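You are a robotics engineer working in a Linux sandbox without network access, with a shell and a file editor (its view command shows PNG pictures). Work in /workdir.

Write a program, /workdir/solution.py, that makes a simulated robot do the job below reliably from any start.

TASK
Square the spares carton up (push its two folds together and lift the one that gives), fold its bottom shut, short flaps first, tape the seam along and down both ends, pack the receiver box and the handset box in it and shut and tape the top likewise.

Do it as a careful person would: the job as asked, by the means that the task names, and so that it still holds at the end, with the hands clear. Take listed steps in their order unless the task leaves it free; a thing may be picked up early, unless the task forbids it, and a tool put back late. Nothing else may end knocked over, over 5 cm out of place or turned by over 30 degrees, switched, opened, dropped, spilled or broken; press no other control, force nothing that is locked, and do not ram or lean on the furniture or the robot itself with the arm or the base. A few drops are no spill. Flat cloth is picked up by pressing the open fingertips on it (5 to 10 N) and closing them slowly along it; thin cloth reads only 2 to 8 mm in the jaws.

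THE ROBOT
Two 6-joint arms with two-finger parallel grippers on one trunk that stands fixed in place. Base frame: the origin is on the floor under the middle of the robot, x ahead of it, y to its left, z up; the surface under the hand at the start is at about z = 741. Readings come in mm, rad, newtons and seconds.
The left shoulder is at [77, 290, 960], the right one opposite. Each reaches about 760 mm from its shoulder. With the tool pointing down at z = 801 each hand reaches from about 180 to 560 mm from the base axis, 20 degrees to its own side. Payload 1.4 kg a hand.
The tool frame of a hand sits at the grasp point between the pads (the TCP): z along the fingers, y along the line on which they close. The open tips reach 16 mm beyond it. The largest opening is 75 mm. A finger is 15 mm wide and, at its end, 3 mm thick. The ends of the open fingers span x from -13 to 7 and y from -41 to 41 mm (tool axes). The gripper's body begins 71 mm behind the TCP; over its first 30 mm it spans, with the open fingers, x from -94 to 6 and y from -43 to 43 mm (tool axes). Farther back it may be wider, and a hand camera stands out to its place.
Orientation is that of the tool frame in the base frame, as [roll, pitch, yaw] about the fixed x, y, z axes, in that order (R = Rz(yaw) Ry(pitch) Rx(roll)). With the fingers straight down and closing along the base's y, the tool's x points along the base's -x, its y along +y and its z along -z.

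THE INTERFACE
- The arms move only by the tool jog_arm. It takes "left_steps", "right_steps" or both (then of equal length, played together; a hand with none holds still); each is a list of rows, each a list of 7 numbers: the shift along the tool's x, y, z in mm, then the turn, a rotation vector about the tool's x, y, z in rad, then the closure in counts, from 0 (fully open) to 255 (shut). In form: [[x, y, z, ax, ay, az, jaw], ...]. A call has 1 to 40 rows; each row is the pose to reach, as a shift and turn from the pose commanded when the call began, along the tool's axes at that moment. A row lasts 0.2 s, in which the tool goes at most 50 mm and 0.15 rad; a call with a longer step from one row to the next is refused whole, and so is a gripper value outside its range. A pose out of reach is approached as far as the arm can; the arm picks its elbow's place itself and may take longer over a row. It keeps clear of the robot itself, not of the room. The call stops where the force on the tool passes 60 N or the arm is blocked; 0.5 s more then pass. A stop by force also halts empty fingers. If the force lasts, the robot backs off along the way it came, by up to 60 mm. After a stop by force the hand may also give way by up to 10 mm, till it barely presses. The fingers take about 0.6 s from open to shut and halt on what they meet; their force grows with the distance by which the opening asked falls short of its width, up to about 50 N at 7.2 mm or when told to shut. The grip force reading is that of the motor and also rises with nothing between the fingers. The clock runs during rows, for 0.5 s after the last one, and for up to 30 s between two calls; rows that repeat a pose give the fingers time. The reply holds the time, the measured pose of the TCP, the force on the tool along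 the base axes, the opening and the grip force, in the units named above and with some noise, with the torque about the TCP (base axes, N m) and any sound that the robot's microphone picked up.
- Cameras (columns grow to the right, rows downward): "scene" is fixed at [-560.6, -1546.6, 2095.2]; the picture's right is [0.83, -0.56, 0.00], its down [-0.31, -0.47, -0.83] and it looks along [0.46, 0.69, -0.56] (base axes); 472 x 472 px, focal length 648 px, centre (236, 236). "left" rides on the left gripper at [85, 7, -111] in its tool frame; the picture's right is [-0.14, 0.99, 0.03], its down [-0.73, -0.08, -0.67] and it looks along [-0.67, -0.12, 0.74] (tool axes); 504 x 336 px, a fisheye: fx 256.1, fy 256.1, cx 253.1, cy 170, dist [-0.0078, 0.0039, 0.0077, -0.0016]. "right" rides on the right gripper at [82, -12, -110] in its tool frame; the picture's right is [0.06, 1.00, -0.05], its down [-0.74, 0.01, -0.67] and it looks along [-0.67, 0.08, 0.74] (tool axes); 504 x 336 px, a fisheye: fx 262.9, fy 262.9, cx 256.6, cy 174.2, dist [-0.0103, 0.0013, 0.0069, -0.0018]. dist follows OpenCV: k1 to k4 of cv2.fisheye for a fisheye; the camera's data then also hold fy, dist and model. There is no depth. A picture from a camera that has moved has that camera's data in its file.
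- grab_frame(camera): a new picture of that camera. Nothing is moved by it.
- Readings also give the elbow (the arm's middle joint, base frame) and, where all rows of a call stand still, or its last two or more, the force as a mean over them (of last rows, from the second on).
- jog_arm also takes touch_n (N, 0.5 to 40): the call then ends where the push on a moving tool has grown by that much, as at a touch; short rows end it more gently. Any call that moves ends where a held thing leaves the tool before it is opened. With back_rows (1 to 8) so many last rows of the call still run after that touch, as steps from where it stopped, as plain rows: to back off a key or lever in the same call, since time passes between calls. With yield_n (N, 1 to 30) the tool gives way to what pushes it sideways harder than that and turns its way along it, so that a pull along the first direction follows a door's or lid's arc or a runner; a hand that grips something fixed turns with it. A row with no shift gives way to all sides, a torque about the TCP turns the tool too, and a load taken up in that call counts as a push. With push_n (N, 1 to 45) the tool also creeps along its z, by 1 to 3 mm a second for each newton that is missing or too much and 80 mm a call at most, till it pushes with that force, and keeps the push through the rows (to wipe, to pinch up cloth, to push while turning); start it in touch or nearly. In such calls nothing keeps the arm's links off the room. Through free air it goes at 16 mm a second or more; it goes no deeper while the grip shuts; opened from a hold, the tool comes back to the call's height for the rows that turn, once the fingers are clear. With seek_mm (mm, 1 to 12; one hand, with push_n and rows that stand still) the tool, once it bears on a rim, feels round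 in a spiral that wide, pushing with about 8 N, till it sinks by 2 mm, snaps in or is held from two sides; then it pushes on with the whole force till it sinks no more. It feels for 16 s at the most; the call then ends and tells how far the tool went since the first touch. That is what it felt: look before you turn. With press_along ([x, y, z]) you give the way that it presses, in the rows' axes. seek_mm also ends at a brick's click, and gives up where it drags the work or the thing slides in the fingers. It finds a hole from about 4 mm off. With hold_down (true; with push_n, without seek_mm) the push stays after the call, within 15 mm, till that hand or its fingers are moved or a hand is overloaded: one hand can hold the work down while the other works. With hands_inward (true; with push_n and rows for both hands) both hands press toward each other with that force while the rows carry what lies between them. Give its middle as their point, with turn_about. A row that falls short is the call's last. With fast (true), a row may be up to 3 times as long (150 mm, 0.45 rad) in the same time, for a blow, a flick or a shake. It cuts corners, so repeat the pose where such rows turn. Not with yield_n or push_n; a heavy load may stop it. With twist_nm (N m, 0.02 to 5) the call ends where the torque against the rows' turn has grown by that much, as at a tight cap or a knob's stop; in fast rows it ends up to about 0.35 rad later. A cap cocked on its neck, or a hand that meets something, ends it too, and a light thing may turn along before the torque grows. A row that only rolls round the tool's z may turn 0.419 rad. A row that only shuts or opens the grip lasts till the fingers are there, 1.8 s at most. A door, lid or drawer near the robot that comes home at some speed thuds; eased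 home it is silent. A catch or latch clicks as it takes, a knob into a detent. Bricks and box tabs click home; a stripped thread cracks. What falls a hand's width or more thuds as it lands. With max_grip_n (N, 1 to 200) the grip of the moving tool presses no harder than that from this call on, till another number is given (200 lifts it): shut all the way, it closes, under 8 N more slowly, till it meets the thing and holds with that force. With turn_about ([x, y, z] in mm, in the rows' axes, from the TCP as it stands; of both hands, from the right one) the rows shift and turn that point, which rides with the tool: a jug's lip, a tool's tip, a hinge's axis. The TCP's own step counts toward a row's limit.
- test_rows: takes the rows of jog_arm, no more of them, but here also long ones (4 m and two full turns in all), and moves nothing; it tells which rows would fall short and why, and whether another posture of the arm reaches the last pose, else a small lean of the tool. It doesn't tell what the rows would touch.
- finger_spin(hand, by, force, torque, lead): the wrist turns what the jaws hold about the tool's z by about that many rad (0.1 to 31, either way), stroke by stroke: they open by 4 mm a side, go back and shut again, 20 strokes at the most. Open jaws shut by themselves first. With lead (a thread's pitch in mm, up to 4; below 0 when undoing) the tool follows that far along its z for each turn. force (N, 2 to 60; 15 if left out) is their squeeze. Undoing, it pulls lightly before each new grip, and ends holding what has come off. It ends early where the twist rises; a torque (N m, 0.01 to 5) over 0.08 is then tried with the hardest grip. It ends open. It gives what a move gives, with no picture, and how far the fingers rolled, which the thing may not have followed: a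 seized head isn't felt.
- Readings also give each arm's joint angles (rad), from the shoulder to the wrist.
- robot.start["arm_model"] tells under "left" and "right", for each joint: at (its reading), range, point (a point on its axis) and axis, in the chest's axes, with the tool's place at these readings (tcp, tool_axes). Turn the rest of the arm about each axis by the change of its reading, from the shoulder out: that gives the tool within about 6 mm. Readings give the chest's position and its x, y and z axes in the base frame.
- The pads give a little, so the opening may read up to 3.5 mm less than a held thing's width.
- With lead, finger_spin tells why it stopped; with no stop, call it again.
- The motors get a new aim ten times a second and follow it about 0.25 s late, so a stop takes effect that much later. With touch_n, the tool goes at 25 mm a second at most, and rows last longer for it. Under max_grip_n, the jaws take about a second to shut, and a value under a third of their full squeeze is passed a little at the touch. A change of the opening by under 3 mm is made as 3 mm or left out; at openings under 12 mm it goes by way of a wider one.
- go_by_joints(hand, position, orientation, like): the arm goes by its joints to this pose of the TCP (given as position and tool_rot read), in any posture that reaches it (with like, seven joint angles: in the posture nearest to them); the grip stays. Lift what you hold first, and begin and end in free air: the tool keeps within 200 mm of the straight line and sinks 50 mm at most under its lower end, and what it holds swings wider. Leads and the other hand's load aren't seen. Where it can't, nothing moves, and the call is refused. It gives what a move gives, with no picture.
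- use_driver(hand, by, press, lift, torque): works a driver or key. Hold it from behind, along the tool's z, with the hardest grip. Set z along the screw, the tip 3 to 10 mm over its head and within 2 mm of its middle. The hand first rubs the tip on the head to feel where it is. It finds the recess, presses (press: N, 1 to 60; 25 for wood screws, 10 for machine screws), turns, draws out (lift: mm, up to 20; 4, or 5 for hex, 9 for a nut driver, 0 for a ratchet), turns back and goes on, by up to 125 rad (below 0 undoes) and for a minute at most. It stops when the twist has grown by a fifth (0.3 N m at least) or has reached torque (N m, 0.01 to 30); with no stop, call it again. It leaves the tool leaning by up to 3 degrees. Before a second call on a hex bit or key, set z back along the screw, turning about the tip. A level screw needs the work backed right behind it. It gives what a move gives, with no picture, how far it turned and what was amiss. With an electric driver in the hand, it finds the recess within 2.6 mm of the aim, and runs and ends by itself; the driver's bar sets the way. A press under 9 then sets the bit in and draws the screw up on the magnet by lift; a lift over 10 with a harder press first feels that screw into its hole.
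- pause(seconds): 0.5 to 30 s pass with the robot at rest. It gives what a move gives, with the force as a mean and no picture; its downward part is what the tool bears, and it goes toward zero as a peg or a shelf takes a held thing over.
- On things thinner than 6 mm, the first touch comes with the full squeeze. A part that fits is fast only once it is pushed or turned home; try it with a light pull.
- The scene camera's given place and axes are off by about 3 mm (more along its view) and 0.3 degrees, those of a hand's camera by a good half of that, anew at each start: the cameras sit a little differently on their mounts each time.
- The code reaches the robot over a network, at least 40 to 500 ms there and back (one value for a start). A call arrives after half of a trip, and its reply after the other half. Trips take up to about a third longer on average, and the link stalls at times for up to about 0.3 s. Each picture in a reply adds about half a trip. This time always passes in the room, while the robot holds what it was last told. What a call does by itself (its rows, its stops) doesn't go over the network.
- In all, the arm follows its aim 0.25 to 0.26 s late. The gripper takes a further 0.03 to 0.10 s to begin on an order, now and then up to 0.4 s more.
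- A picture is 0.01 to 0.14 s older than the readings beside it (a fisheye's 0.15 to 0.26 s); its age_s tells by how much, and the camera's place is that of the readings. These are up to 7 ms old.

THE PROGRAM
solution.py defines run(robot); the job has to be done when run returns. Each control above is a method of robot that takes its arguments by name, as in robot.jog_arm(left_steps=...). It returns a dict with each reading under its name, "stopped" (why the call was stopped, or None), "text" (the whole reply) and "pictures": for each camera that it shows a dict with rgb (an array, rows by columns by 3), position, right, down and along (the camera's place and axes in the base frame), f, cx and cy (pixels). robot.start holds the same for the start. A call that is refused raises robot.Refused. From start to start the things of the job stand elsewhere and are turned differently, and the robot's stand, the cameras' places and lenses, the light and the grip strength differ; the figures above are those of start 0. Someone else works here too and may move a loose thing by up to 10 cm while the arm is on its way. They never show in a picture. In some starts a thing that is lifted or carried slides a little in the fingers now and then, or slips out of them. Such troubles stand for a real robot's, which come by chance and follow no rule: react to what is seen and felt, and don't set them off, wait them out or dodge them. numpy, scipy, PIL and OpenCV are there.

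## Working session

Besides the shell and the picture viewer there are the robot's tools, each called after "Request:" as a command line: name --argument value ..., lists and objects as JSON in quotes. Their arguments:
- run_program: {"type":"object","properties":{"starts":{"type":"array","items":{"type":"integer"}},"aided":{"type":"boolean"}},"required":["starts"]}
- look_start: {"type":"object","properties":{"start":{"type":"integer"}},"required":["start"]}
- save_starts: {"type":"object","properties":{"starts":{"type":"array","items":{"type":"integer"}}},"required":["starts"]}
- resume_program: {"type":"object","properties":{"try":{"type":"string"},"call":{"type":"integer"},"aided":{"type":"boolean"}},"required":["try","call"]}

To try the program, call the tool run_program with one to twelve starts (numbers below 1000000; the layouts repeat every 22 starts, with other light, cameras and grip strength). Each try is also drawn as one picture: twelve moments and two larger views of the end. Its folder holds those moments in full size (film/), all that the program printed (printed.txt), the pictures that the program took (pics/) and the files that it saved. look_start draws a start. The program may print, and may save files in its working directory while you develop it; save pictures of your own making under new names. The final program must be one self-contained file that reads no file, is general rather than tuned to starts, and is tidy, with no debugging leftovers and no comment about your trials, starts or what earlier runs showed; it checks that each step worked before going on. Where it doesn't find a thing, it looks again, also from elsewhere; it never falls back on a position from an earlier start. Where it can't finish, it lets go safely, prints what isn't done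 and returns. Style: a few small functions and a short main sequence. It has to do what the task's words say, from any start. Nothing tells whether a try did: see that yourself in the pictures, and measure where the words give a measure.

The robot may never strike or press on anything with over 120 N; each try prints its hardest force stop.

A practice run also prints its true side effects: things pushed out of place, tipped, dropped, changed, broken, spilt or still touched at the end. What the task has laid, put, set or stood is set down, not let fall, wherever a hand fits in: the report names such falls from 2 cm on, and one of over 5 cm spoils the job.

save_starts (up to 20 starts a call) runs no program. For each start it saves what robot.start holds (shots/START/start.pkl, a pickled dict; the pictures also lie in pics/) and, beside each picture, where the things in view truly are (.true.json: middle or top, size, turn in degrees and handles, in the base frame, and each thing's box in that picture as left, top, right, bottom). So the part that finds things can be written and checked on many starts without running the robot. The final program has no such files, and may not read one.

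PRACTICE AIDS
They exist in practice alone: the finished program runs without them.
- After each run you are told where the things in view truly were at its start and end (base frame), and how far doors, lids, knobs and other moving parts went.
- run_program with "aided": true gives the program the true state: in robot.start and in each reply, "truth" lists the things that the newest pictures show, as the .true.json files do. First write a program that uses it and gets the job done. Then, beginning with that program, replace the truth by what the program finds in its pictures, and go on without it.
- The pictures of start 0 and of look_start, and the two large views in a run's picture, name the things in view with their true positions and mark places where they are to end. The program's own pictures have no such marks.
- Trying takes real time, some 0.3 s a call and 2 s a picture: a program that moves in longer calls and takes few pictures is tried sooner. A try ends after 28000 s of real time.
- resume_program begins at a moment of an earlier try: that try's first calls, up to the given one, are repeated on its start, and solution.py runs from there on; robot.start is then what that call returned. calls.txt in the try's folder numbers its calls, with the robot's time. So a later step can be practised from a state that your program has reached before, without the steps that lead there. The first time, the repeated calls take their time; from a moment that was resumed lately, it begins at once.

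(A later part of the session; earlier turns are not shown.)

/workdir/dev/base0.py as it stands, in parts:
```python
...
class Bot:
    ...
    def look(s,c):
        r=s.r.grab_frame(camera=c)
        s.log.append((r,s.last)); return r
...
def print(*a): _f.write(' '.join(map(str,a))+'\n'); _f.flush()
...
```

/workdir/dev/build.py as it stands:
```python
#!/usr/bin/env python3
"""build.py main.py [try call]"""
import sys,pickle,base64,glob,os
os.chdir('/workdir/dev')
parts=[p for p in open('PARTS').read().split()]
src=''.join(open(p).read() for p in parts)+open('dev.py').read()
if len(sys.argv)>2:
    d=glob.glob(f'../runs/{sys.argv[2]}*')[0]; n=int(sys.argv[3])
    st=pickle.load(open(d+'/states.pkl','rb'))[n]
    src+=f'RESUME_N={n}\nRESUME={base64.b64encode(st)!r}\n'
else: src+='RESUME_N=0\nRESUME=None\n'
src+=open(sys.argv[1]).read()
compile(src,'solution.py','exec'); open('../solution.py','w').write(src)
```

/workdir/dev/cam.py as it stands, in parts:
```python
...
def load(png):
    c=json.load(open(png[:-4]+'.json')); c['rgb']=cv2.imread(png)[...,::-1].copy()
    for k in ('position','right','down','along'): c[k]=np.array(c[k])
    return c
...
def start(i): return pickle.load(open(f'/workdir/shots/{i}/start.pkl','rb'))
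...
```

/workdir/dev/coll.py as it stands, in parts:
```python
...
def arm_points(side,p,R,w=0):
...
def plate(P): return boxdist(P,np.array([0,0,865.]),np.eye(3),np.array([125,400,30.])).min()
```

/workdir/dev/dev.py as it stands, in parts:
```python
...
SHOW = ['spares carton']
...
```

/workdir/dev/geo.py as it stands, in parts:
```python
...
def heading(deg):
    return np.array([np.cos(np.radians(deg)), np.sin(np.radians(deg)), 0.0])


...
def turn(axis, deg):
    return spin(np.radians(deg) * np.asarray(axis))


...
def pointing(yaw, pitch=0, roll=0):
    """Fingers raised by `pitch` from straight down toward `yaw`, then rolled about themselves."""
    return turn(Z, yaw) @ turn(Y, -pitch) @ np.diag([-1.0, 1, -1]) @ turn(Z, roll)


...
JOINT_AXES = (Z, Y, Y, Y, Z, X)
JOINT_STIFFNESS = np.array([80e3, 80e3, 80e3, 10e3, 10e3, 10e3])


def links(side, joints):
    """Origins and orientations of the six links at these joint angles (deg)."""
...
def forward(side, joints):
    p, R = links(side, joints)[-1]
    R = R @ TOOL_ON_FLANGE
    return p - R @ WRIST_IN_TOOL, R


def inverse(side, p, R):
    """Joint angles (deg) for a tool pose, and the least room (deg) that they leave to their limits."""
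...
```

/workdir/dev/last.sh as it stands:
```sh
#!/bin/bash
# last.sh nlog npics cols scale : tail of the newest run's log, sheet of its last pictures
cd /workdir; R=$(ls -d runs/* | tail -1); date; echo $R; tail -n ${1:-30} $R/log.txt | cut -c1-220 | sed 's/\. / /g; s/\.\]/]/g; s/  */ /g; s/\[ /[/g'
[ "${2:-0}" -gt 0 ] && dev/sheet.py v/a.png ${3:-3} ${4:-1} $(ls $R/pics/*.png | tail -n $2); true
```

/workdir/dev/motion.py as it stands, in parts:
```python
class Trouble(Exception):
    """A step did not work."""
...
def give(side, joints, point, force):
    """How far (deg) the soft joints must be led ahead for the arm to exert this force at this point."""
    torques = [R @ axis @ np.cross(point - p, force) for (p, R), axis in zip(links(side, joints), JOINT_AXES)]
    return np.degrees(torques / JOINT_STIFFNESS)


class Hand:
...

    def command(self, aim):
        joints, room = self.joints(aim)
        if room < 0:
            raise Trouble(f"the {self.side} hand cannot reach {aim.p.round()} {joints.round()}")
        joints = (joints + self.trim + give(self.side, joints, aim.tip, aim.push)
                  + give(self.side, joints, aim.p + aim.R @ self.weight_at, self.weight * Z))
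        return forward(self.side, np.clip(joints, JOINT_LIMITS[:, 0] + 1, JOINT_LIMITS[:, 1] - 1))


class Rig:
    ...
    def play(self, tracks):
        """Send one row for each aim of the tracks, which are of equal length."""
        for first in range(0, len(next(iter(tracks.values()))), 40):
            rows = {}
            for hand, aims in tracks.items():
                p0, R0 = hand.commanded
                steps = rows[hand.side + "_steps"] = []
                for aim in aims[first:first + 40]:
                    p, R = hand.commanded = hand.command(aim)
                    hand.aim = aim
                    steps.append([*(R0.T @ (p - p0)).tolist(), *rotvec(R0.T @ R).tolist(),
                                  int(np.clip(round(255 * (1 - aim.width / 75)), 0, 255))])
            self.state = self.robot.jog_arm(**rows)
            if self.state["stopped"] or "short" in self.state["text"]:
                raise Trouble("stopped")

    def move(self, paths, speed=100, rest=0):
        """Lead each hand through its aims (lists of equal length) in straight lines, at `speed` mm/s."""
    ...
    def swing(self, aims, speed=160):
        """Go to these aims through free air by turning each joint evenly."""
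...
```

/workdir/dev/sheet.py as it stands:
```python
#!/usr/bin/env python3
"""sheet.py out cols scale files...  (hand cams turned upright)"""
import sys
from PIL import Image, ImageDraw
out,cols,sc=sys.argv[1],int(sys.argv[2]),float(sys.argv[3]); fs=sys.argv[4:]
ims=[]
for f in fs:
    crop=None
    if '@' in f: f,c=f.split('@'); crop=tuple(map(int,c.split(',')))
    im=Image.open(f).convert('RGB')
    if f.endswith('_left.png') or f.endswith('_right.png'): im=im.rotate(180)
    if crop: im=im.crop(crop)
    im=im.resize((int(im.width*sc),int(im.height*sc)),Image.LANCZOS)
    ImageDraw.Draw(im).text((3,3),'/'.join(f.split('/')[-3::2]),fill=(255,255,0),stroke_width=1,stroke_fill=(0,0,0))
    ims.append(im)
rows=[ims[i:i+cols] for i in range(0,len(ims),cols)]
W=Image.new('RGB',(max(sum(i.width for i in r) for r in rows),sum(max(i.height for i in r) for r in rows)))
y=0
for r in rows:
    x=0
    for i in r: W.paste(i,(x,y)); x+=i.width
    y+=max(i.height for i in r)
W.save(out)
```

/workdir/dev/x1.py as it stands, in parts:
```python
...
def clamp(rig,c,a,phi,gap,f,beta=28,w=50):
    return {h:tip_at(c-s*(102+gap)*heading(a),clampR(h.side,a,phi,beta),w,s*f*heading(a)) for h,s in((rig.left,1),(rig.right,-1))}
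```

Request:
run_program --starts '[18,3]' --aided true

```text
start 18: the program ran to its end; ended at 93 s after 46 calls; force stops 0; side effects: none; picture: runs/023_start18/film.png
truly, at the start (base frame, mm): spares carton middle [400.0, -87.0, 737.0], turned -86.0 degrees; receiver box middle [541.0, 118.0, 754.0], turned 78.0 degrees; spares carton inside top [355.0, -90.0, 808.0], turned -86.0 degrees; handset box middle [370.0, 162.0, 751.0], turned 178.0 degrees; spares carton back wall middle [408.0, -227.0, 745.0], turned to 178.0 degrees (shut 90.0, open 0.0); spares carton back bottom flap middle [322.0, -232.0, 745.0], turned to 0.0 degrees (shut 90.0, open 0.0); spares carton front bottom flap middle [314.0, -93.0, 737.0], turned to 0.0 degrees (shut 90.0, open 0.0); spares carton left wall middle [398.0, -57.0, 743.0], turned to 2.0 degrees (shut 90.0, open 0.0); spares carton left bottom flap middle [316.0, -62.0, 743.0], turned to 0.0 degrees (shut 90.0, open 0.0); spares carton back top flap middle [494.0, -222.0, 745.0], turned to 0.0 degrees (shut 90.0, open 0.0); spares carton front top flap middle [486.0, -82.0, 737.0], turned to 0.0 degrees (shut 90.0, open 0.0); spares carton left top flap middle [480.0, -52.0, 743.0], turned to 0.0 degrees (shut 90.0, open 0.0); carton leaflet middle [798.0, -151.0, 868.0], turned -107.0 degrees
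truly, at the end (base frame, mm): spares carton middle [400.0, -87.0, 737.0], turned -86.0 degrees; receiver box middle [541.0, 118.0, 754.0], turned 78.0 degrees; spares carton inside top [355.0, -90.0, 808.0], turned -86.0 degrees; handset box middle [370.0, 162.0, 751.0], turned 178.0 degrees; spares carton back wall middle [408.0, -227.0, 745.0], turned to 178.0 degrees (shut 90.0, open 0.0); spares carton right wall middle [410.0, -257.0, 739.0], turned to 2.0 degrees (shut 90.0, open 0.0); spares carton right top flap middle [492.0, -252.0, 739.0], turned to -0.0 degrees (shut 90.0, open 0.0); spares carton back top flap middle [494.0, -222.0, 745.0], turned to 0.0 degrees (shut 90.0, open 0.0); spares carton right bottom flap middle [328.0, -262.0, 739.0], turned to -0.0 degrees (shut 90.0, open 0.0); spares carton back bottom flap middle [322.0, -232.0, 745.0], turned to 0.0 degrees (shut 90.0, open 0.0); spares carton front top flap middle [486.0, -82.0, 737.0], turned to 0.0 degrees (shut 90.0, open 0.0); spares carton front bottom flap middle [314.0, -93.0, 737.0], turned to 0.0 degrees (shut 90.0, open 0.0); spares carton left wall middle [398.0, -57.0, 743.0], turned to 2.0 degrees (shut 90.0, open 0.0); blue tape gun middle [558.0, -539.0, 764.0], turned 61.0 degrees; spares carton left top flap middle [480.0, -52.0, 743.0], turned to 0.0 degrees (shut 90.0, open 0.0); spares carton left bottom flap middle [316.0, -62.0, 743.0], turned to 0.0 degrees (shut 90.0, open 0.0)
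truly, parts that move: spares carton back wall turns from 90 (shut) to 0 (open) degrees: 178 at the start, 178 to 178 on the way, 178 at the end; spares carton back bottom flap turns from 90 (shut) to 0 (open) degrees: 0 at the start, 0 to 0 on the way, 0 at the end; spares carton front bottom flap turns from 90 (shut) to 0 (open) degrees: 0 at the start, 0 to 0 on the way, 0 at the end; spares carton left wall turns from 90 (shut) to 0 (open) degrees: 2 at the start, 2 to 2 on the way, 2 at the end; spares carton left bottom flap turns from 90 (shut) to 0 (open) degrees: 0 at the start, 0 to 0 on the way, 0 at the end; spares carton back top flap turns from 90 (shut) to 0 (open) degrees: 0 at the start, 0 to 0 on the way, 0 at the end; spares carton front top flap turns from 90 (shut) to 0 (open) degrees: 0 at the start, 0 to 0 on the way, 0 at the end; spares carton left top flap turns from 90 (shut) to 0 (open) degrees: 0 at the start, 0 to 0 on the way, 0 at the end

start 3: the program ran to its end; ended at 88 s after 46 calls; force stops 0; side effects: none; picture: runs/023_start3/film.png
truly, at the start (base frame, mm): spares carton middle [496.0, -247.0, 746.0], turned -101.0 degrees; receiver box middle [484.0, -4.0, 762.0], turned -72.0 degrees; spares carton inside top [452.0, -238.0, 818.0], turned -101.0 degrees; handset box middle [613.0, 5.0, 759.0], turned 144.0 degrees; spares carton back bottom flap middle [385.0, -368.0, 755.0], turned to 0.0 degrees (shut 90.0, open 0.0); spares carton front bottom flap middle [411.0, -231.0, 746.0], turned to 0.0 degrees (shut 90.0, open 0.0); spares carton right bottom flap middle [384.0, -398.0, 748.0], turned to -0.0 degrees (shut 90.0, open 0.0); spares carton left bottom flap middle [421.0, -202.0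, 752.0], turned to 0.0 degrees (shut 90.0, open 0.0); spares carton back wall middle [470.0, -384.0, 755.0], turned to 178.0 degrees (shut 90.0, open 0.0); spares carton left wall middle [502.0, -217.0, 752.0], turned to 2.0 degrees (shut 90.0, open 0.0); spares carton back top flap middle [555.0, -400.0, 755.0], turned to 0.0 degrees (shut 90.0, open 0.0); spares carton front top flap middle [581.0, -263.0, 746.0], turned to 0.0 degrees (shut 90.0, open 0.0); spares carton left top flap middle [583.0, -233.0, 752.0], turned to 0.0 degrees (shut 90.0, open 0.0)
truly, at the end (base frame, mm): spares carton middle [496.0, -247.0, 746.0], turned -101.0 degrees; receiver box middle [484.0, -4.0, 762.0], turned -72.0 degrees; spares carton inside top [452.0, -238.0, 818.0], turned -101.0 degrees; handset box middle [613.0, 5.0, 759.0], turned 144.0 degrees; spares carton back bottom flap middle [385.0, -368.0, 755.0], turned to 0.0 degrees (shut 90.0, open 0.0); spares carton front bottom flap middle [411.0, -231.0, 746.0], turned to 0.0 degrees (shut 90.0, open 0.0); spares carton left bottom flap middle [421.0, -202.0, 752.0], turned to 0.0 degrees (shut 90.0, open 0.0); spares carton back wall middle [470.0, -384.0, 755.0], turned to 178.0 degrees (shut 90.0, open 0.0); spares carton left wall middle [502.0, -217.0, 752.0], turned to 2.0 degrees (shut 90.0, open 0.0); spares carton right bottom flap middle [384.0, -398.0, 748.0], turned to -0.0 degrees (shut 90.0, open 0.0); spares carton back top flap middle [555.0, -400.0, 755.0], turned to 0.0 degrees (shut 90.0, open 0.0); spares carton left top flap middle [583.0, -233.0, 752.0], turned to 0.0 degrees (shut 90.0, open 0.0); spares carton front top flap middle [581.0, -263.0, 746.0], turned to 0.0 degrees (shut 90.0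, open 0.0)
truly, parts that move: spares carton back bottom flap turns from 90 (shut) to 0 (open) degrees: 0 at the start, 0 to 0 on the way, 0 at the end; spares carton front bottom flap turns from 90 (shut) to 0 (open) degrees: 0 at the start, 0 to 0 on the way, 0 at the end; spares carton right bottom flap turns from 90 (shut) to 0 (open) degrees: -0 at the start, -0 to -0 on the way, -0 at the end; spares carton left bottom flap turns from 90 (shut) to 0 (open) degrees: 0 at the start, 0 to 0 on the way, 0 at the end; spares carton back wall turns from 90 (shut) to 0 (open) degrees: 178 at the start, 178 to 178 on the way, 178 at the end; spares carton left wall turns from 90 (shut) to 0 (open) degrees: 2 at the start, 2 to 2 on the way, 2 at the end; spares carton back top flap turns from 90 (shut) to 0 (open) degrees: 0 at the start, 0 to 0 on the way, 0 at the end; spares carton front top flap turns from 90 (shut) to 0 (open) degrees: 0 at the start, 0 to 0 on the way, 0 at the end
```

```bash
cd /workdir/dev && cat > t1.py <<'E'
from coll import *
import pickle,glob
np.set_printoptions(precision=2)
for f in sorted(glob.glob('../runs/*/D.pkl')):
    D=pickle.load(open(f,'rb'))
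    for k,side in enumerate(('left','right')):
        c=np.array([d[k][0] for d in D]); m=np.array([d[k][1] for d in D]); s=np.sign(np.diff(c,axis=0)); e=(m-c)[1:]
        G=[]
        for q in m[1:]:
            Ls=links(side,q); p,R=forward(side,q); com=p+R@[-30,0,-110]
            G.append([[M@ax@np.cross(x-o,-Z)/1000 for (o,M),ax in zip(Ls,JOINT_AXES)] for x in(com,Ls[3][0])])
        G=np.array(G); o=[]
        for j in range(6):
            g=G[:,0,j]+(G[:,1,j] if j<3 else 0)
            A=np.c_[-s[:,j],np.ones(len(s))]; x=np.linalg.lstsq(A,e[:,j],rcond=None)[0]
            B=np.c_[-s[:,j],-s[:,j]*abs(g),g,np.ones(len(s))]; y=np.linalg.lstsq(B,e[:,j],rcond=1e-6)[0]
            print(f[8:19],side,j,x,'%.2f'%(e[:,j]-A@x).std(),y,'%.2f'%(e[:,j]-B@y).std(),'g %.2f'%g.mean())
E
python3 t1.py
```

```text
023_start18 left 0 [0.19 0.03] 0.12 [0.19 0.   0.   0.03] 0.12 g 0.00
023_start18 left 1 [0.44 0.04] 0.23 [-0.04  0.94  0.38 -0.13] 0.14 g 0.53
023_start18 left 2 [ 0.5 -0. ] 0.21 [-0.4   1.6  -0.7   0.38] 0.20 g 0.56
023_start18 left 3 [0.41 0.14] 0.27 [0.35 0.75 0.3  0.11] 0.26 g 0.08
023_start18 left 4 [ 0.39 -0.01] 0.24 [0.27 5.3  5.21 0.11] 0.21 g -0.02
023_start18 left 5 [ 0.29 -0.03] 0.20 [ 0.23  8.11 -2.68 -0.03] 0.20 g -0.00
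023_start18 right 0 [0.22 0.06] 0.08 [0.22 0.   0.   0.06] 0.08 g 0.00
023_start18 right 1 [0.6 0.1] 0.16 [ 0.18  0.63  0.25 -0.06] 0.15 g 0.68
023_start18 right 2 [ 0.46 -0.02] 0.22 [ 1.11 -1.23  0.44 -0.24] 0.22 g 0.53
023_start18 right 3 [0.28 0.16] 0.25 [ 0.27  0.78 -1.7   0.21] 0.24 g 0.03
023_start18 right 4 [0.41 0.05] 0.18 [ 0.22  7.54  3.85 -0.07] 0.14 g 0.02
023_start18 right 5 [0.33 0.02] 0.19 [ 0.25 15.93 14.33 -0.06] 0.18 g 0.01
023_start3/ left 0 [0.2  0.02] 0.11 [0.2  0.   0.   0.02] 0.11 g 0.00
023_start3/ left 1 [0.49 0.05] 0.24 [-0.04  1.   -0.08  0.12] 0.17 g 0.53
023_start3/ left 2 [ 0.5  -0.04] 0.24 [ 0.33  0.33 -1.98  1.06] 0.23 g 0.56
023_start3/ left 3 [0.48 0.17] 0.35 [ 0.31  1.85  2.95 -0.07] 0.32 g 0.08
023_start3/ left 4 [ 0.33 -0.02] 0.23 [0.2  6.08 3.51 0.06] 0.20 g -0.02
023_start3/ left 5 [ 0.41 -0.01] 0.25 [  0.38   6.11 -12.1   -0.04] 0.24 g -0.00
023_start3/ right 0 [0.24 0.05] 0.08 [0.24 0.   0.   0.05] 0.08 g 0.00
023_start3/ right 1 [0.54 0.04] 0.18 [-0.28  1.22  0.19 -0.06] 0.15 g 0.68
023_start3/ right 2 [0.38 0.14] 0.23 [-0.82  2.27 -0.    0.12] 0.22 g 0.53
023_start3/ right 3 [0.38 0.03] 0.24 [ 0.29  2.82 -1.38  0.05] 0.23 g 0.03
023_start3/ right 4 [0.37 0.03] 0.17 [ 0.24  4.8   4.11 -0.09] 0.15 g 0.02
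023_start3/ right 5 [0.2  0.04] 0.16 [0.18 3.95 6.17 0.  ] 0.16 g 0.01
```

```bash
cd /workdir
python3 - <<'E'
s=open('dev/geo.py').read()
s=s.replace("10e3, 10e3, 10e3])\n","10e3, 10e3, 10e3])\nJOINT_LAG = np.array([0.22, 0.55, 0.5, 0.45, 0.4, 0.3])\n")
open('dev/geo.py','w').write(s)
s=open('dev/motion.py').read()
s=s.replace('''    def command(self, aim):
        joints, room = self.joints(aim)
        if room < 0:
            raise Trouble(f"the {self.side} hand cannot reach {aim.p.round()} {joints.round()}")
        joints = (joints + self.trim + give(self.side, joints, aim.tip, aim.push)
                  + give(self.side, joints, aim.p + aim.R @ self.weight_at, self.weight * Z))
        return''','''    def command(self, aim):
        joints, room = self.joints(aim)
        if room < 0:
            raise Trouble(f"the {self.side} hand cannot reach {aim.p.round()} {joints.round()}")
        load = (give(self.side, joints, aim.tip, aim.push)
                + give(self.side, joints, aim.p + aim.R @ self.weight_at, self.weight * Z))
        joints = joints + load + self.trim * (JOINT_LAG + 0.05 * abs(load))
        return''')
s=s.replace('''                    p, R = hand.commanded = hand.command(aim)
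''','''                    hand.trim = np.clip(hand.trim + (hand.joints(aim)[0] - hand.joints(hand.aim)[0]) / 0.2, -1, 1)
                    p, R = hand.commanded = hand.command(aim)
''')
open('dev/motion.py','w').write(s)
E
cat > dev/m.py <<'E'
def main(rig):
    L,Rh=rig.left,rig.right; look=lambda c='scene':rig.robot.grab_frame(camera=c); a=-90; o=np.array([470,0,735.])
    look()
    for p in (118,124,132,145,160,180,198): rig.move(clamp(rig,o+155*Z,a,p,0,8.5),80)
    look()
    rig.move(clamp(rig,o+118*Z,a,198,0,8),50)
    rig.move(clamp(rig,o+118*Z,a,198,0,0),50)
    rig.move(clamp(rig,o+120*Z,a,198,50,0),50)
    look();look('left')
E
dev/build.py m.py 021 53
```

```text
(no output)
```

Request:
resume_program --try "021_start18" --call 53 --aided true

```text
start 18: the program ran to its end; ended at 110 s after 14 calls; force stops 0; side effects: sp handset on the floor; sp handset was dropped, not set down; picture: runs/024_start18/film.png
truly, at the start (base frame, mm): spares carton middle [400.0, -87.0, 737.0], turned -86.0 degrees; receiver box middle [541.0, 118.0, 754.0], turned 78.0 degrees; spares carton inside top [355.0, -90.0, 808.0], turned -86.0 degrees; handset box middle [370.0, 162.0, 751.0], turned 178.0 degrees; spares carton back wall middle [408.0, -227.0, 745.0], turned to 178.0 degrees (shut 90.0, open 0.0); spares carton back bottom flap middle [322.0, -232.0, 745.0], turned to 0.0 degrees (shut 90.0, open 0.0); spares carton front bottom flap middle [314.0, -93.0, 737.0], turned to 0.0 degrees (shut 90.0, open 0.0); spares carton left wall middle [398.0, -57.0, 743.0], turned to 2.0 degrees (shut 90.0, open 0.0); spares carton left bottom flap middle [316.0, -62.0, 743.0], turned to 0.0 degrees (shut 90.0, open 0.0); spares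 carton back top flap middle [494.0, -222.0, 745.0], turned to 0.0 degrees (shut 90.0, open 0.0); spares carton front top flap middle [486.0, -82.0, 737.0], turned to 0.0 degrees (shut 90.0, open 0.0); spares carton left top flap middle [480.0, -52.0, 743.0], turned to 0.0 degrees (shut 90.0, open 0.0); carton leaflet middle [798.0, -151.0, 868.0], turned -107.0 degrees
truly, at the end (base frame, mm): spares carton middle [466.0, 36.0, 737.0], turned -97.0 degrees; receiver box middle [420.0, 471.0, 754.0], turned 1.0 degrees; spares carton left wall middle [473.0, 102.0, 800.0], turned to 60.1 degrees (shut 90.0, open 0.0); spares carton right wall middle [450.0, -100.0, 798.0], turned to 60.1 degrees (shut 90.0, open 0.0); spares carton right top flap middle [532.0, -109.0, 798.0], turned to 0.1 degrees (shut 90.0, open 0.0); spares carton left bottom flap middle [392.0, 112.0, 800.0], turned to 0.0 degrees (shut 90.0, open 0.0); spares carton left top flap middle [555.0, 92.0, 800.0], turned to 1.3 degrees (shut 90.0, open 0.0); spares carton back wall middle [458.0, -33.0, 862.0], turned to 119.9 degrees (shut 90.0, open 0.0); spares carton back top flap middle [543.0, -43.0, 861.0], turned to 1.6 degrees (shut 90.0, open 0.0); spares carton right bottom flap middle [368.0, -90.0, 798.0], turned to -0.0 degrees (shut 90.0, open 0.0); spares carton back bottom flap middle [372.0, -23.0, 862.0], turned to 0.2 degrees (shut 90.0, open 0.0); spares carton front bottom flap middle [380.0, 46.0, 737.0], turned to 0.4 degrees (shut 90.0, open 0.0); spares carton front top flap middle [552.0, 26.0, 737.0], turned to 0.9 degrees (shut 90.0, open 0.0); carton leaflet middle [798.0, -151.0, 868.0], turned -107.0 degrees; blue tape gun middle [558.0, -539.0, 764.0], turned 61.0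 degrees
truly, parts that move: spares carton back wall turns from 90 (shut) to 0 (open) degrees: 178 at the start, 57.3 to 178 on the way, 119.9 at the end; spares carton back bottom flap turns from 90 (shut) to 0 (open) degrees: 0 at the start, 0 to 0.2 on the way, 0.2 at the end; spares carton front bottom flap turns from 90 (shut) to 0 (open) degrees: 0 at the start, 0 to 0.5 on the way, 0.4 at the end; spares carton left wall turns from 90 (shut) to 0 (open) degrees: 2 at the start, 2 to 122.7 on the way, 60.1 at the end; spares carton left bottom flap turns from 90 (shut) to 0 (open) degrees: 0 at the start, 0 to 0 on the way, 0 at the end; spares carton back top flap turns from 90 (shut) to 0 (open) degrees: 0 at the start, -1.2 to 1.7 on the way, 1.6 at the end; spares carton front top flap turns from 90 (shut) to 0 (open) degrees: 0 at the start, 0 to 1.1 on the way, 0.9 at the end; spares carton left top flap turns from 90 (shut) to 0 (open) degrees: 0 at the start, 0 to 1.4 on the way, 1.3 at the end
```

```bash
cd /workdir && dev/last.sh 60 3 3 .9
```

```text
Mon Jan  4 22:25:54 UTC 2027
runs/024_start18
#54 grab scene
 lW=90 rW=90 spa[462, -8, 821]y-91t11
#55 jog_ 95.9 L [470 102 890] e [-2 1 -1.8] [0 1 0] w50 F [3 8 -2] R [470 -102 890] e [-0.1 -0.7 -1.5] [-0 0 -0] w50 F [1 -9 1]
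 lW=90 rW=90 spa[455, -2, 815]y-90t11
#56 jog_ 97.1 L [470 102 890] e [-0.9 1.1 -5 ] [-0 1 0] w50 F [-1 7 -2] R [470 -102 890] e [-0 -0.8 -2.5] [-0 0 -0] w50 F [-1 -8 -1]
 lW=90 rW=90 spa[448, -2, 815]y-91t17
#57 jog_ 98.4 L [470 102 890] e [-6.9 -8.3 1.5] [-1 0 -2] w50 F [-0 2 -2] R [470 -102 890] e [-10.9 15.5 1.6] [1 0 3] w50 F [-2 -2 -0]
 lW=121 rW=121 spa[457, -8, 780]y-97t26
#58 jog_ 99.8 L [470 102 890] e [-7.9 -10.9 3.5] [-1 0 -2] w50 F [-1 1 -2] R [470 -102 890] e [-13.1 16.2 4.1] [2 0 3] w50 F [-3 -1 -0]
 lW=123 rW=123 spa[455, -14, 779]y-96t25
#59 jog_ 101.5 L [470 102 890] e [-6.7 -11.1 4.8] [-1 0 -2] w50 F [0 3 0] R [470 -102 890] e [-11.7 16.5 5.4] [2 0 3] w50 F [-3 -2 0]
 lW=120 rW=120 spa[449, -17, 775]y-94t23
#60 jog_ 103.5 L [470 102 890] e [-6.4 -15.5 7.9] [-2 0 -2] w50 F [-2 -2 1] R [470 -102 890] e [-7.2 17.9 9.6] [2 -0 2] w50 F [2 -1 1]
 lW=92 rW=92 spa[445, -33, 737]y-91t0
#61 jog_ 105.1 L [470 102 890] e [-4.7 -16.1 8.3] [-2 -0 -1] w50 F [-2 -1 1] R [470 -102 890] e [-3.4 18.9 17 ] [3 -1 1] w50 F [-4 0 2]
 lW=92 rW=92 spa[445, -32, 737]y-91t0
#62 grab scene
#63 jog_ 107.0 L [470 102 853] e [-5.7 -15.6 6.9] [-2 -0 -1] w50 F [-1 0 2] R [470 -102 853] e [5 21.4 50.9] [9 -5 1] w50 F [-5 2 11]
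 lW=95 rW=95 spa[445, -32, 740]y-91t4
#64 jog_ 108.0 L [470 102 853] e [-0.4 0.1 -0 ] [-1 -0 0] w50 F [-1 -2 0] R [470 -102 853] e [12 7.7 48.8] [9 -6 -1] w50 F [-1 0 10]
 lW=91 rW=91 spa[446, -32, 742]y-91t6
#65 jog_ 109.7 L [470 152 855] e [-0.3 0.8 0.7] [-0 -0 -0] w50 F [-3 -1 1] R [470 -152 855] e [1.6 0.5 3.2] [0 -0 -0] w50 F [-2 2 0]
 lW=56 rW=56 spa[466, 36, 738]y-97t1
#66 grab scene
 lW=59 rW=59 spa[466, 36, 737]y-97t0
#67 grab left
 lW=60 rW=60 spa[466, 36, 737]y-97t0
```

View /workdir/v/a.png

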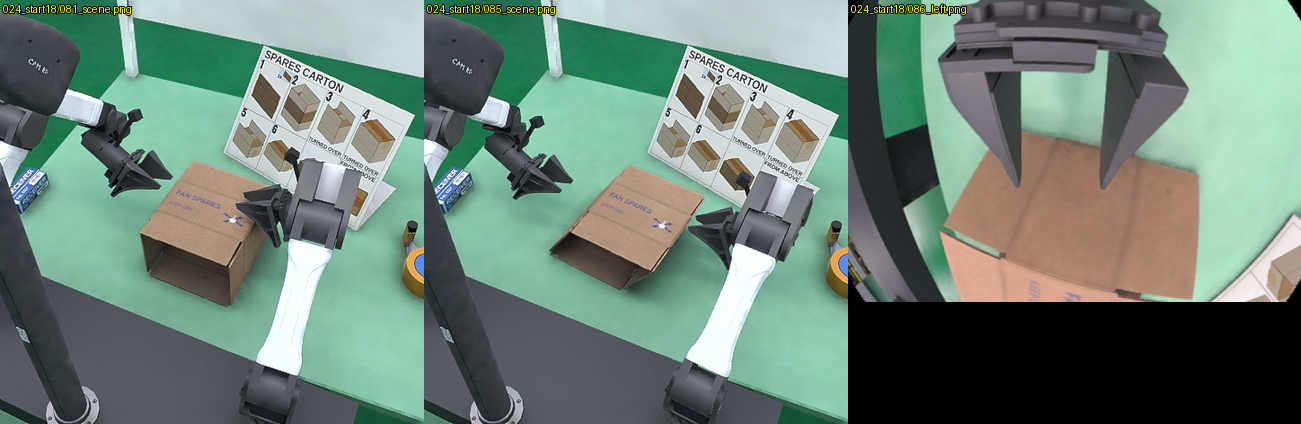

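```bash
cd /workdir && cat > dev/m.py <<'E'
def main(rig):
    L,Rh=rig.left,rig.right; look=lambda c='scene':rig.robot.grab_frame(camera=c); a=-91; o=np.array([458,-64,735.])
    look(); SHOW.extend(['spares carton left wall','spares carton right wall'])
    c=o+72*Z
    rig.swing(clamp(rig,c,a,135,50,0))
    rig.move(clamp(rig,c,a,135,0,0),50)
    rig.move(clamp(rig,c,a,135,0,7),50)
    o=np.array([460,0,735.])
    for p in (135,145,149,152,155,158,165,180): rig.move(clamp(rig,o+150*Z,a,p,0,7),80)
    look()
E
dev/build.py m.py 017 43
```

```text
(no output)
```

Request:
resume_program --try "017_start18" --call 43 --aided true

```text
start 18: the program ran to its end; ended at 98 s after 13 calls; force stops 0; side effects: sp handset on the floor; sp handset was dropped, not set down; picture: runs/025_start18/film.png
truly, at the start (base frame, mm): spares carton middle [400.0, -87.0, 737.0], turned -86.0 degrees; receiver box middle [541.0, 118.0, 754.0], turned 78.0 degrees; spares carton inside top [355.0, -90.0, 808.0], turned -86.0 degrees; handset box middle [370.0, 162.0, 751.0], turned 178.0 degrees; spares carton back wall middle [408.0, -227.0, 745.0], turned to 178.0 degrees (shut 90.0, open 0.0); spares carton back bottom flap middle [322.0, -232.0, 745.0], turned to 0.0 degrees (shut 90.0, open 0.0); spares carton front bottom flap middle [314.0, -93.0, 737.0], turned to 0.0 degrees (shut 90.0, open 0.0); spares carton left wall middle [398.0, -57.0, 743.0], turned to 2.0 degrees (shut 90.0, open 0.0); spares carton left bottom flap middle [316.0, -62.0, 743.0], turned to 0.0 degrees (shut 90.0, open 0.0); spares carton back top flap middle [494.0, -222.0, 745.0], turned to 0.0 degrees (shut 90.0, open 0.0); spares carton front top flap middle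 [486.0, -82.0, 737.0], turned to 0.0 degrees (shut 90.0, open 0.0); spares carton left top flap middle [480.0, -52.0, 743.0], turned to 0.0 degrees (shut 90.0, open 0.0); carton leaflet middle [798.0, -151.0, 868.0], turned -107.0 degrees
truly, at the end (base frame, mm): spares carton middle [449.0, 82.0, 737.0], turned -87.0 degrees; receiver box middle [420.0, 471.0, 754.0], turned 1.0 degrees; spares carton inside top [404.0, 80.0, 808.0], turned -87.0 degrees; spares carton back wall middle [452.0, 28.0, 869.0], turned to 113.0 degrees (shut 90.0, open 0.0); spares carton left wall middle [445.0, 157.0, 804.0], turned to 67.0 degrees (shut 90.0, open 0.0); spares carton right wall middle [455.0, -47.0, 802.0], turned to 67.0 degrees (shut 90.0, open 0.0); spares carton back top flap middle [538.0, 32.0, 870.0], turned to -1.0 degrees (shut 90.0, open 0.0); spares carton back bottom flap middle [365.0, 23.0, 869.0], turned to 0.0 degrees (shut 90.0, open 0.0); spares carton left top flap middle [528.0, 160.0, 803.0], turned to 1.4 degrees (shut 90.0, open 0.0); spares carton right bottom flap middle [373.0, -51.0, 802.0], turned to -0.0 degrees (shut 90.0, open 0.0); spares carton right top flap middle [538.0, -42.0, 802.0], turned to -0.0 degrees (shut 90.0, open 0.0); spares carton left bottom flap middle [363.0, 152.0, 804.0], turned to -0.0 degrees (shut 90.0, open 0.0); spares carton front top flap middle [535.0, 87.0, 737.0], turned to 0.4 degrees (shut 90.0, open 0.0); spares carton front bottom flap middle [363.0, 78.0, 737.0], turned to 0.4 degrees (shut 90.0, open 0.0); carton leaflet middle [798.0, -151.0, 868.0], turned -107.0 degrees; blue tape gun middle [558.0, -539.0, 764.0], turned 61.0 degrees
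truly, parts that move: spares carton back wall turns from 90 (shut) to 0 (open) degrees: 178 at the start, 45 to 178 on the way, 113 at the end; spares carton back bottom flap turns from 90 (shut) to 0 (open) degrees: 0 at the start, 0 to 0 on the way, 0 at the end; spares carton front bottom flap turns from 90 (shut) to 0 (open) degrees: 0 at the start, 0 to 0.4 on the way, 0.4 at the end; spares carton left wall turns from 90 (shut) to 0 (open) degrees: 2 at the start, 2 to 135 on the way, 67 at the end; spares carton left bottom flap turns from 90 (shut) to 0 (open) degrees: 0 at the start, 0 to 0 on the way, -0 at the end; spares carton back top flap turns from 90 (shut) to 0 (open) degrees: 0 at the start, -1.2 to 0 on the way, -1 at the end; spares carton front top flap turns from 90 (shut) to 0 (open) degrees: 0 at the start, 0 to 0.5 on the way, 0.4 at the end; spares carton left top flap turns from 90 (shut) to 0 (open) degrees: 0 at the start, 0 to 3.1 on the way, 1.4 at the end
```

```bash
cd /workdir && dev/last.sh 60 0
```

```text
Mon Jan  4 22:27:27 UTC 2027
runs/025_start18
#44 grab scene
 lW=88 rW=88 spa[458, -64, 737]y-91t0
#45 jog_ 84.8 L [461 88 807] e [-1.7 0.2 -2 ] [-0 0 0] w50 F [4 0 -3] R [455 -216 807] e [-2.2 1.3 -0.7] [-0 -0 0] w50 F [-2 1 2]
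 lW=88 rW=88 spa[458, -64, 737]y-91t0 spa[455, -169, 808]y0t spa[460, 35, 809]y0t
#46 jog_ 86.4 L [460 38 807] e [2.5 2.5 -0.4] [0 0 1] w50 F [-2 2 2] R [456 -166 807] e [1 -3.8 0.4] [-0 -0 -1] w50 F [2 -4 -2]
 lW=88 rW=88 spa[458, -63, 737]y-89t0 spa[459, -167, 808]y0t spa[456, 36, 809]y0t
#47 jog_ 87.7 L [460 38 807] e [1.5 0.4 0.3] [-0 -0 0] w50 F [-1 8 3] R [456 -166 807] e [-0.2 -1.5 0.1] [-0 -1 -0] w50 F [0 -8 -0]
 lW=88 rW=88 spa[458, -63, 737]y-89t0 spa[456, 36, 809]y0t spa[460, -167, 809]y0t
#48 jog_ 89.8 L [462 102 885] e [-11.1 -12.3 3.3] [-1 0 -3] w50 F [-3 1 -1] R [458 -102 885] e [-8.5 13.4 0.3] [1 0 2] w50 F [2 -2 -2]
 lW=57 rW=57 spa[466, 20, 777]y-80t24 spa[484, -82, 889]y0t spa[452, 101, 808]y0t
#49 jog_ 91.1 L [462 102 885] e [-9.6 -12.4 4.2] [-1 1 -3] w50 F [-2 -0 -3] R [458 -102 885] e [-8.4 13.9 2.2] [1 0 2] w50 F [-2 -2 0]
 lW=56 rW=56 spa[463, 27, 773]y-81t22 spa[481, -80, 880]y0t spa[450, 107, 807]y0t
#50 jog_ 92.1 L [462 102 885] e [-8 -12.2 6.3] [-2 0 -3] w50 F [-2 1 1] R [458 -102 885] e [-9 14.1 4.2] [1 -0 3] w50 F [-1 -1 -1]
 lW=56 rW=56 spa[462, 29, 773]y-81t21 spa[480, -80, 879]y0t spa[450, 108, 808]y0t
#51 jog_ 93.0 L [462 102 885] e [-9 -11.9 5.7] [-2 0 -3] w50 F [-3 -1 1] R [458 -102 885] e [-6.7 14.5 6.8] [1 -0 2] w50 F [-2 -1 1]
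 lW=56 rW=56 spa[460, 30, 772]y-82t21 spa[474, -80, 877]y0t spa[449, 109, 807]y0t
#52 jog_ 93.9 L [462 102 885] e [-9.1 -12.1 6.2] [-2 0 -2] w50 F [-2 1 1] R [458 -102 885] e [-8.1 14.2 4.2] [1 1 3] w50 F [-2 -1 -0]
 lW=56 rW=56 spa[458, 31, 771]y-83t20 spa[472, -80, 874]y0t spa[449, 111, 807]y0t
#53 jog_ 94.8 L [462 102 885] e [-7.3 -12.2 6.2] [-2 0 -2] w50 F [-3 -0 1] R [458 -102 885] e [-8 13.9 3.7] [1 -0 2] w50 F [-2 0 0]
 lW=57 rW=57 spa[458, 32, 770]y-84t19 spa[470, -80, 872]y0t spa[449, 112, 807]y0t
#54 jog_ 95.8 L [462 102 885] e [-7.4 -12.2 6.1] [-2 0 -2] w50 F [-0 2 -0] R [458 -102 885] e [-8.2 13.9 3.9] [1 0 2] w50 F [-2 -1 -1]
 lW=57 rW=57 spa[454, 34, 768]y-85t18 spa[464, -79, 868]y0t spa[448, 114, 807]y0t
#55 jog_ 97.5 L [462 102 885] e [-5.5 -11.7 7.4] [-2 0 -2] w50 F [-4 -2 2] R [458 -102 885] e [-6.3 14.3 5.6] [2 0 2] w50 F [-3 -0 1]
 lW=67 rW=67 spa[449, 82, 737]y-87t0 spa[445, 157, 804]y0t spa[455, -47, 802]y0t
#56 grab scene
```

```bash
cd /workdir/dev
cat > t1.py <<'E'
from coll import *
for c in ((480,0),(440,-60),(500,-100)):
  for side in ('right','left'):
   for hd in (0,20,40,55):
    for roll in(90,-90):
        R0=pointing(hd if side=='right' else -hd,90,roll); m=[]
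        for t,z in((0,72),(22,140),(45,155),(68,150),(90,121),(100,130)):
            M=turn(Y,t); p=np.r_[c,735+z]+M@[-80,0,70]
            P,q,room=arm_points(side,p,M@R0,50); m.append((room,P[:,2].min()-735,plate(P)))
        if np.min(m,0)[0]>-5: print(c,side,hd,roll,np.array(m)[:,0].round(),np.min(m,0)[1:].round())
E
python3 t1.py
```

```text
(no output)
```

```bash
cd /workdir/dev && cat > t1.py <<'E'
from coll import *
res=[]
for side in ('right','left'):
  for hd in range(-60,61,15):
    for roll in(90,-90):
      for a in (-90,-60,-120):
        c=(480,-40)
        R0=pointing(hd,90,roll); m=[];Q=[]
        for t,z in((0,72),(22,140),(45,155),(68,150),(90,121)):
            M=turn(Z,a+90)@turn(Y,t); p=np.r_[c,735+z]+M@[-80,0,70]
            P,q,room=arm_points(side,p,M@R0,50); m.append((room,P[:,2].min()-735,plate(P)));Q.append(q.round())
        res.append((np.min(m,0)[0],side,hd,roll,a,np.array(m)[:,0].round(),np.min(m,0)[1:].round(),Q[0],Q[-1]))
for r in sorted(res,key=lambda r:-r[0])[:8]: print(*r[1:])
print('short flaps')
for cx in (440,480,520):
  for p0 in (60,70,80,90):
        R0=pointing(0,p0,0); m=[];Q=[]
        for t,z in((0,72),(22,140),(45,155),(68,150),(90,121)):
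            M=turn(Y,t); p=np.r_[cx,0,735+z]+M@[-90,102,20]
            P,q,room=arm_points('left',p,M@R0,50); m.append((room,P[:,2].min()-735,plate(P)));Q.append(q.round())
        print(cx,p0,np.array(m)[:,0].round(),np.min(m,0)[1:].round(),Q[0],Q[-1])
E
python3 t1.py; python3 -c "
from cam import *
print([np.degrees(j['range']).round() for j in start(0)['arm_model']['left']['joints']])" 
```

```text
left -45 90 -60 [ 9. 48. 67. 60. 46.] [94. 34.] [-65.  56.  23. -79.  50.  90.] [-28.  41. -24.  32. -22.  24.]
right 30 -90 -120 [ 3. 39. 61. 47. 30.] [94. 36.] [ 62.  54.  31. -85. -62. -90.] [ 22.  47. -40.  58.  18. -34.]
left -60 90 -60 [ 2. 43. 64. 76. 59.] [94. 35.] [-61.  53.  33. -86.  31.  90.] [-25.  33.  -1.   3. -29.  19.]
right 45 -90 -120 [-5. 46. 63. 69. 57.] [94. 26.] [ 59.  51.  41. -93. -44. -90.] [ 19.  34. -12.  31.  28. -32.]
left -60 -90 -90 [-6. 16.  6. -2. -7.] [ 94. 117.] [-31.  51.  43. -94. -29. -90.] [ -20.   56.  -28.   32.  -55. -125.]
left -30 90 -60 [ 17.  34.  55.  32. -10.] [94. 43.] [-66.  61.  10. -71.  66.  90.] [-30.  66. -76.  73. -14.  26.]
left -45 -90 -90 [-11.  16.   7.   1.  -1.] [94. 79.] [-37.  50.  49. -99.  -8. -90.] [ -21.   60.  -46.   56.  -41. -119.]
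right 60 -90 -120 [-12.  36.  51.  66.  51.] [94. 26.] [  54.   50.   49. -100.  -24.  -90.] [ 16.  28.   7.   4.  37. -26.]
short flaps
440 60 [  24.   56.   23.  -34. -116.] [62. 63.] [-50.  13.  61. -33.  41. -31.] [-21.  73. -76. 121. -10. -18.]
440 70 [ 18.  47.  35.  -2. -86.] [35. 38.] [-53.  21.  67. -57.  49. -24.] [-22.  70. -76. 115.  -7. -20.]
440 80 [  0.  37.  48.  14. -52.] [10. -7.] [-56.  36.  69. -88.  55. -14.] [-23.  67. -76. 109.  -4. -22.]
440 90 [-34.  29.  60.  28. -16.] [-12. -24.] [ -58.   55.   66. -122.   58.   -0.] [-24.  64. -76. 102.   0. -24.]
480 60 [  30.   61.   20.  -65. -151.] [62. 93.] [-44.  18.  55. -35.  37. -25.] [-19.  74. -76. 121. -10. -17.]
480 70 [  24.   52.   34.  -29. -120.] [35. 53.] [-46.  25.  61. -58.  43. -20.] [-20.  71. -76. 114.  -7. -19.]
480 80 [  2.  43.  48.   7. -85.] [10. 15.] [-49.  37.  64. -86.  48. -11.] [-21.  68. -76. 107.  -4. -21.]
480 90 [-27.  34.  62.  25. -48.] [-12.   1.] [ -50.   53.   62. -115.   50.   -0.] [-22.  66. -76. 100.   0. -22.]
520 60 [  37.   61.   14.  -97. -187.] [ 62. 119.] [-39.  22.  48. -34.  33. -22.] [-18.  75. -76. 120.  -9. -16.]
520 70 [  31.   60.   31.  -60. -155.] [35. 82.] [-41.  28.  54. -57.  38. -16.] [-19.  72. -76. 113.  -6. -18.]
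520 80 [   6.   49.   46.  -19. -119.] [10. 49.] [-43.  39.  57. -82.  42.  -9.] [-20.  70. -76. 106.  -3. -19.]
520 90 [-20.  40.  62.  18. -80.] [-12.  35.] [ -44.   52.   56. -108.   44.   -0.] [-21.  67. -76.  99.   0. -21.]Traceback (most recent call last):
  File "<string>", line 3, in <module>
    print([np.degrees(j['range']).round() for j in start(0)['arm_model']['left']['joints']])
                                                   ~~~~~~~~~~~~~~~~~~~~~~~~~~~~~^^^^^^^^^^
KeyError: 'joints'
```

```bash
cd /workdir/dev && cat > gunk.py <<'E'
from coll import *
def gunR(d,n):
    d=heading(d); n=np.radians(n); gx=-Z*np.cos(n)+d*np.sin(n); gz=np.cross(Z,d); return np.c_[gx,np.cross(gz,gx),gz]
def grasp(tau): return np.array([-192,34,-3.]),pointing(0,tau)
def tapepath(c,d,top):
    D=heading(d); c=np.r_[c,top]
    return [(c-114*D-45*Z,8),(c-114*D+12*Z,5),(c+12*Z,-30),(c+114*D+12*Z,-58),(c+114*D-45*Z,-62),(c+120*D-45*Z,-25)]
def room(c,d,tau,tops=(912,842)):
    g,G=grasp(tau); m=[]
    for top in tops:
        for p,n in tapepath(c,d,top):
            R=gunR(d,n); m.append(inverse('right',p+R@g,R@G)[1])
    return min(m)
if __name__=='__main__':
  for tau in (0,20,40,55):
    print('tau',tau)
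    for d in range(0,360,20):
        r=sorted(((room((x,y),d,tau),x,y) for x in range(400,581,45) for y in range(-200,101,50)),reverse=True)
        if r[0][0]>0: print('  d',d,[(int(a),x,y) for a,x,y in r[:4]],sum(a>8 for a,_,_ in r),'at(480,-30): %d'%room((480,-30),d,tau))
E
python3 gunk.py
```

```text
tau 0
tau 20
tau 40
tau 55
```

```bash
cd /workdir/dev && cat > t1.py <<'E'
from gunk import *
for tau in (0,20,40):
    g,G=grasp(tau)
    print('tau',tau)
    for d in range(0,360,30):
        best=None
        for x in range(380,581,50):
          for y in range(-200,101,50):
            m=[]
            for top in (912,842):
                for p,n in tapepath((x,y),d,top):
                    R=gunR(d,n); m.append(inverse('right',p+R@g,R@G))
            w=min(m,key=lambda a:a[1])
            if best is None or w[1]>best[0]: best=(w[1],x,y,np.array([a[1] for a in m]).round(),w[0].round())
        if best[0]>-45: print(' ',d,*best[1:])
E
python3 t1.py; python3 -c "
from cam import *
m=start(0)['arm_model']['left']; print(m.keys()); print(np.degrees(m['range']).round())"
```

```text
tau 0
tau 20
  150 530 -150 [-25. -24. -15.  -2.   1. -26. -25. -24. -15.  -2. -12. -26.] [ 22. -13.  56. -22.  28. 144.]
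  180 380 50 [-23. -22. -15.  -3.   1. -26. -23. -22. -15.  -3. -17. -26.] [ 52. -18.  59. -20.  28. 144.]
tau 40
  150 430 -200 [  5.  -7.  -6. -27. -26. -24.   5.   5.  -6. -27. -26. -24.] [ 83. -51.  63.  23. -53. 145.]
dict_keys(['at', 'range', 'point', 'axis', 'slides', 'tcp', 'tool_axes'])
[[-148.  173.]
 [ -88.  118.]
 [   0.    0.]
 [   2.  175.]
 [ -88.   88.]
 [   2.  178.]
 [-118.  118.]]
```

```bash
cd /workdir/dev && grep -n -A7 "def gunR\|def graspG\|def gunto" base0.py | cut -c1-200 | head -50; tail -n 22 ../runs/010_start19/solution.py | cut -c1-200
```

```text
101:def gunR(d,n):
102-    n=np.radians(n); gx=-Z*np.cos(n)+d*np.sin(n); gz=np.cross(Z,d)
103-    return np.c_[gx,np.cross(gz,gx),gz]
104:def graspG(tau,x=-192,z=-3):
105-    t=np.radians(tau)
106-    return np.array([x,34,z]),frame([np.sin(t),0,-np.cos(t)],y=[0,1,0])
107-def roller(b,pg,Rg):
108-    p,R=b.pose('right'); G=R@Rg.T; o=p-G@pg
109-    d=np.cross(G[:,2],Z)
110-    print('   ROLLER',o,'n %.1f'%np.degrees(np.arctan2(-G[2,1],-G[2,0])),'lean %.1f'%np.degrees(np.arcsin(G[2,2])),'F',b.last['right_contact_force'],'M',b.last['right_moment'],[ (t['centre'],t['fo
111-    return o,G
--
127:def gunto(b,o,G,pg,Rg,F=(0,0,0),**kw):
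128-    b.move(right=loaded(b,'right',o+G@pg,G@Rg,[(o+G@[-125,45,0],Z*4.),(o,np.array(F,float))]),**kw); print('   ROLLER want',o,F); return roller(b,pg,Rg)
Bot.move=_move
def gunto(b,o,G,pg,Rg,F=(0,0,0),**kw):
    b.move(right=loaded(b,'right',o+G@pg,G@Rg,[(o+G@[-125,45,0],Z*4.),(o,np.array(F,float))]),**kw); print('   ROLLER want',o,F); return roller(b,pg,Rg)
def run(robot):
    b=Bot(robot)
    pg,Rg=graspG(40)
    R=Rot.from_matrix([[-0.69,  0.66,  0.29],[ 0.48,  0.12,  0.87],[ 0.54,  0.74, -0.4 ]]).as_matrix(); p=np.array([ 445.77,  -88.46, 1063.41])
    b.cmd={'left':(np.array([450.,70,745]),ori(-80,15)),'right':(p,R)}; b.jaw={'left':0,'right':255}
    b.move(left=([450,70,790],ori(-80,15)))
    b.move(left=([440,70,790],ori(-80,30)))
    p=np.array([440,70,760.]); b.move(left=loaded(b,'left',p,ori(-80,30),[(p,-15*Z)]))
    d=hv(190); G=gunR(d,-40); o=np.array([545,-80,766.])
    gunto(b,o+20*Z,G,pg,Rg)
    for f in (0,4,8): gunto(b,o,G,pg,Rg,-f*Z,step=10)
    b.look('left')
    for s in range(20,121,20):
        gunto(b,o+d*s,G,pg,Rg,-8*Z,step=5)
        if s in(60,120): b.look('left')
    b.look('scene'); b.look('right')
    for z in (0,20,40):
        gunto(b,o+d*120+z*Z,G,pg,Rg,step=5)
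    b.look('left')
```

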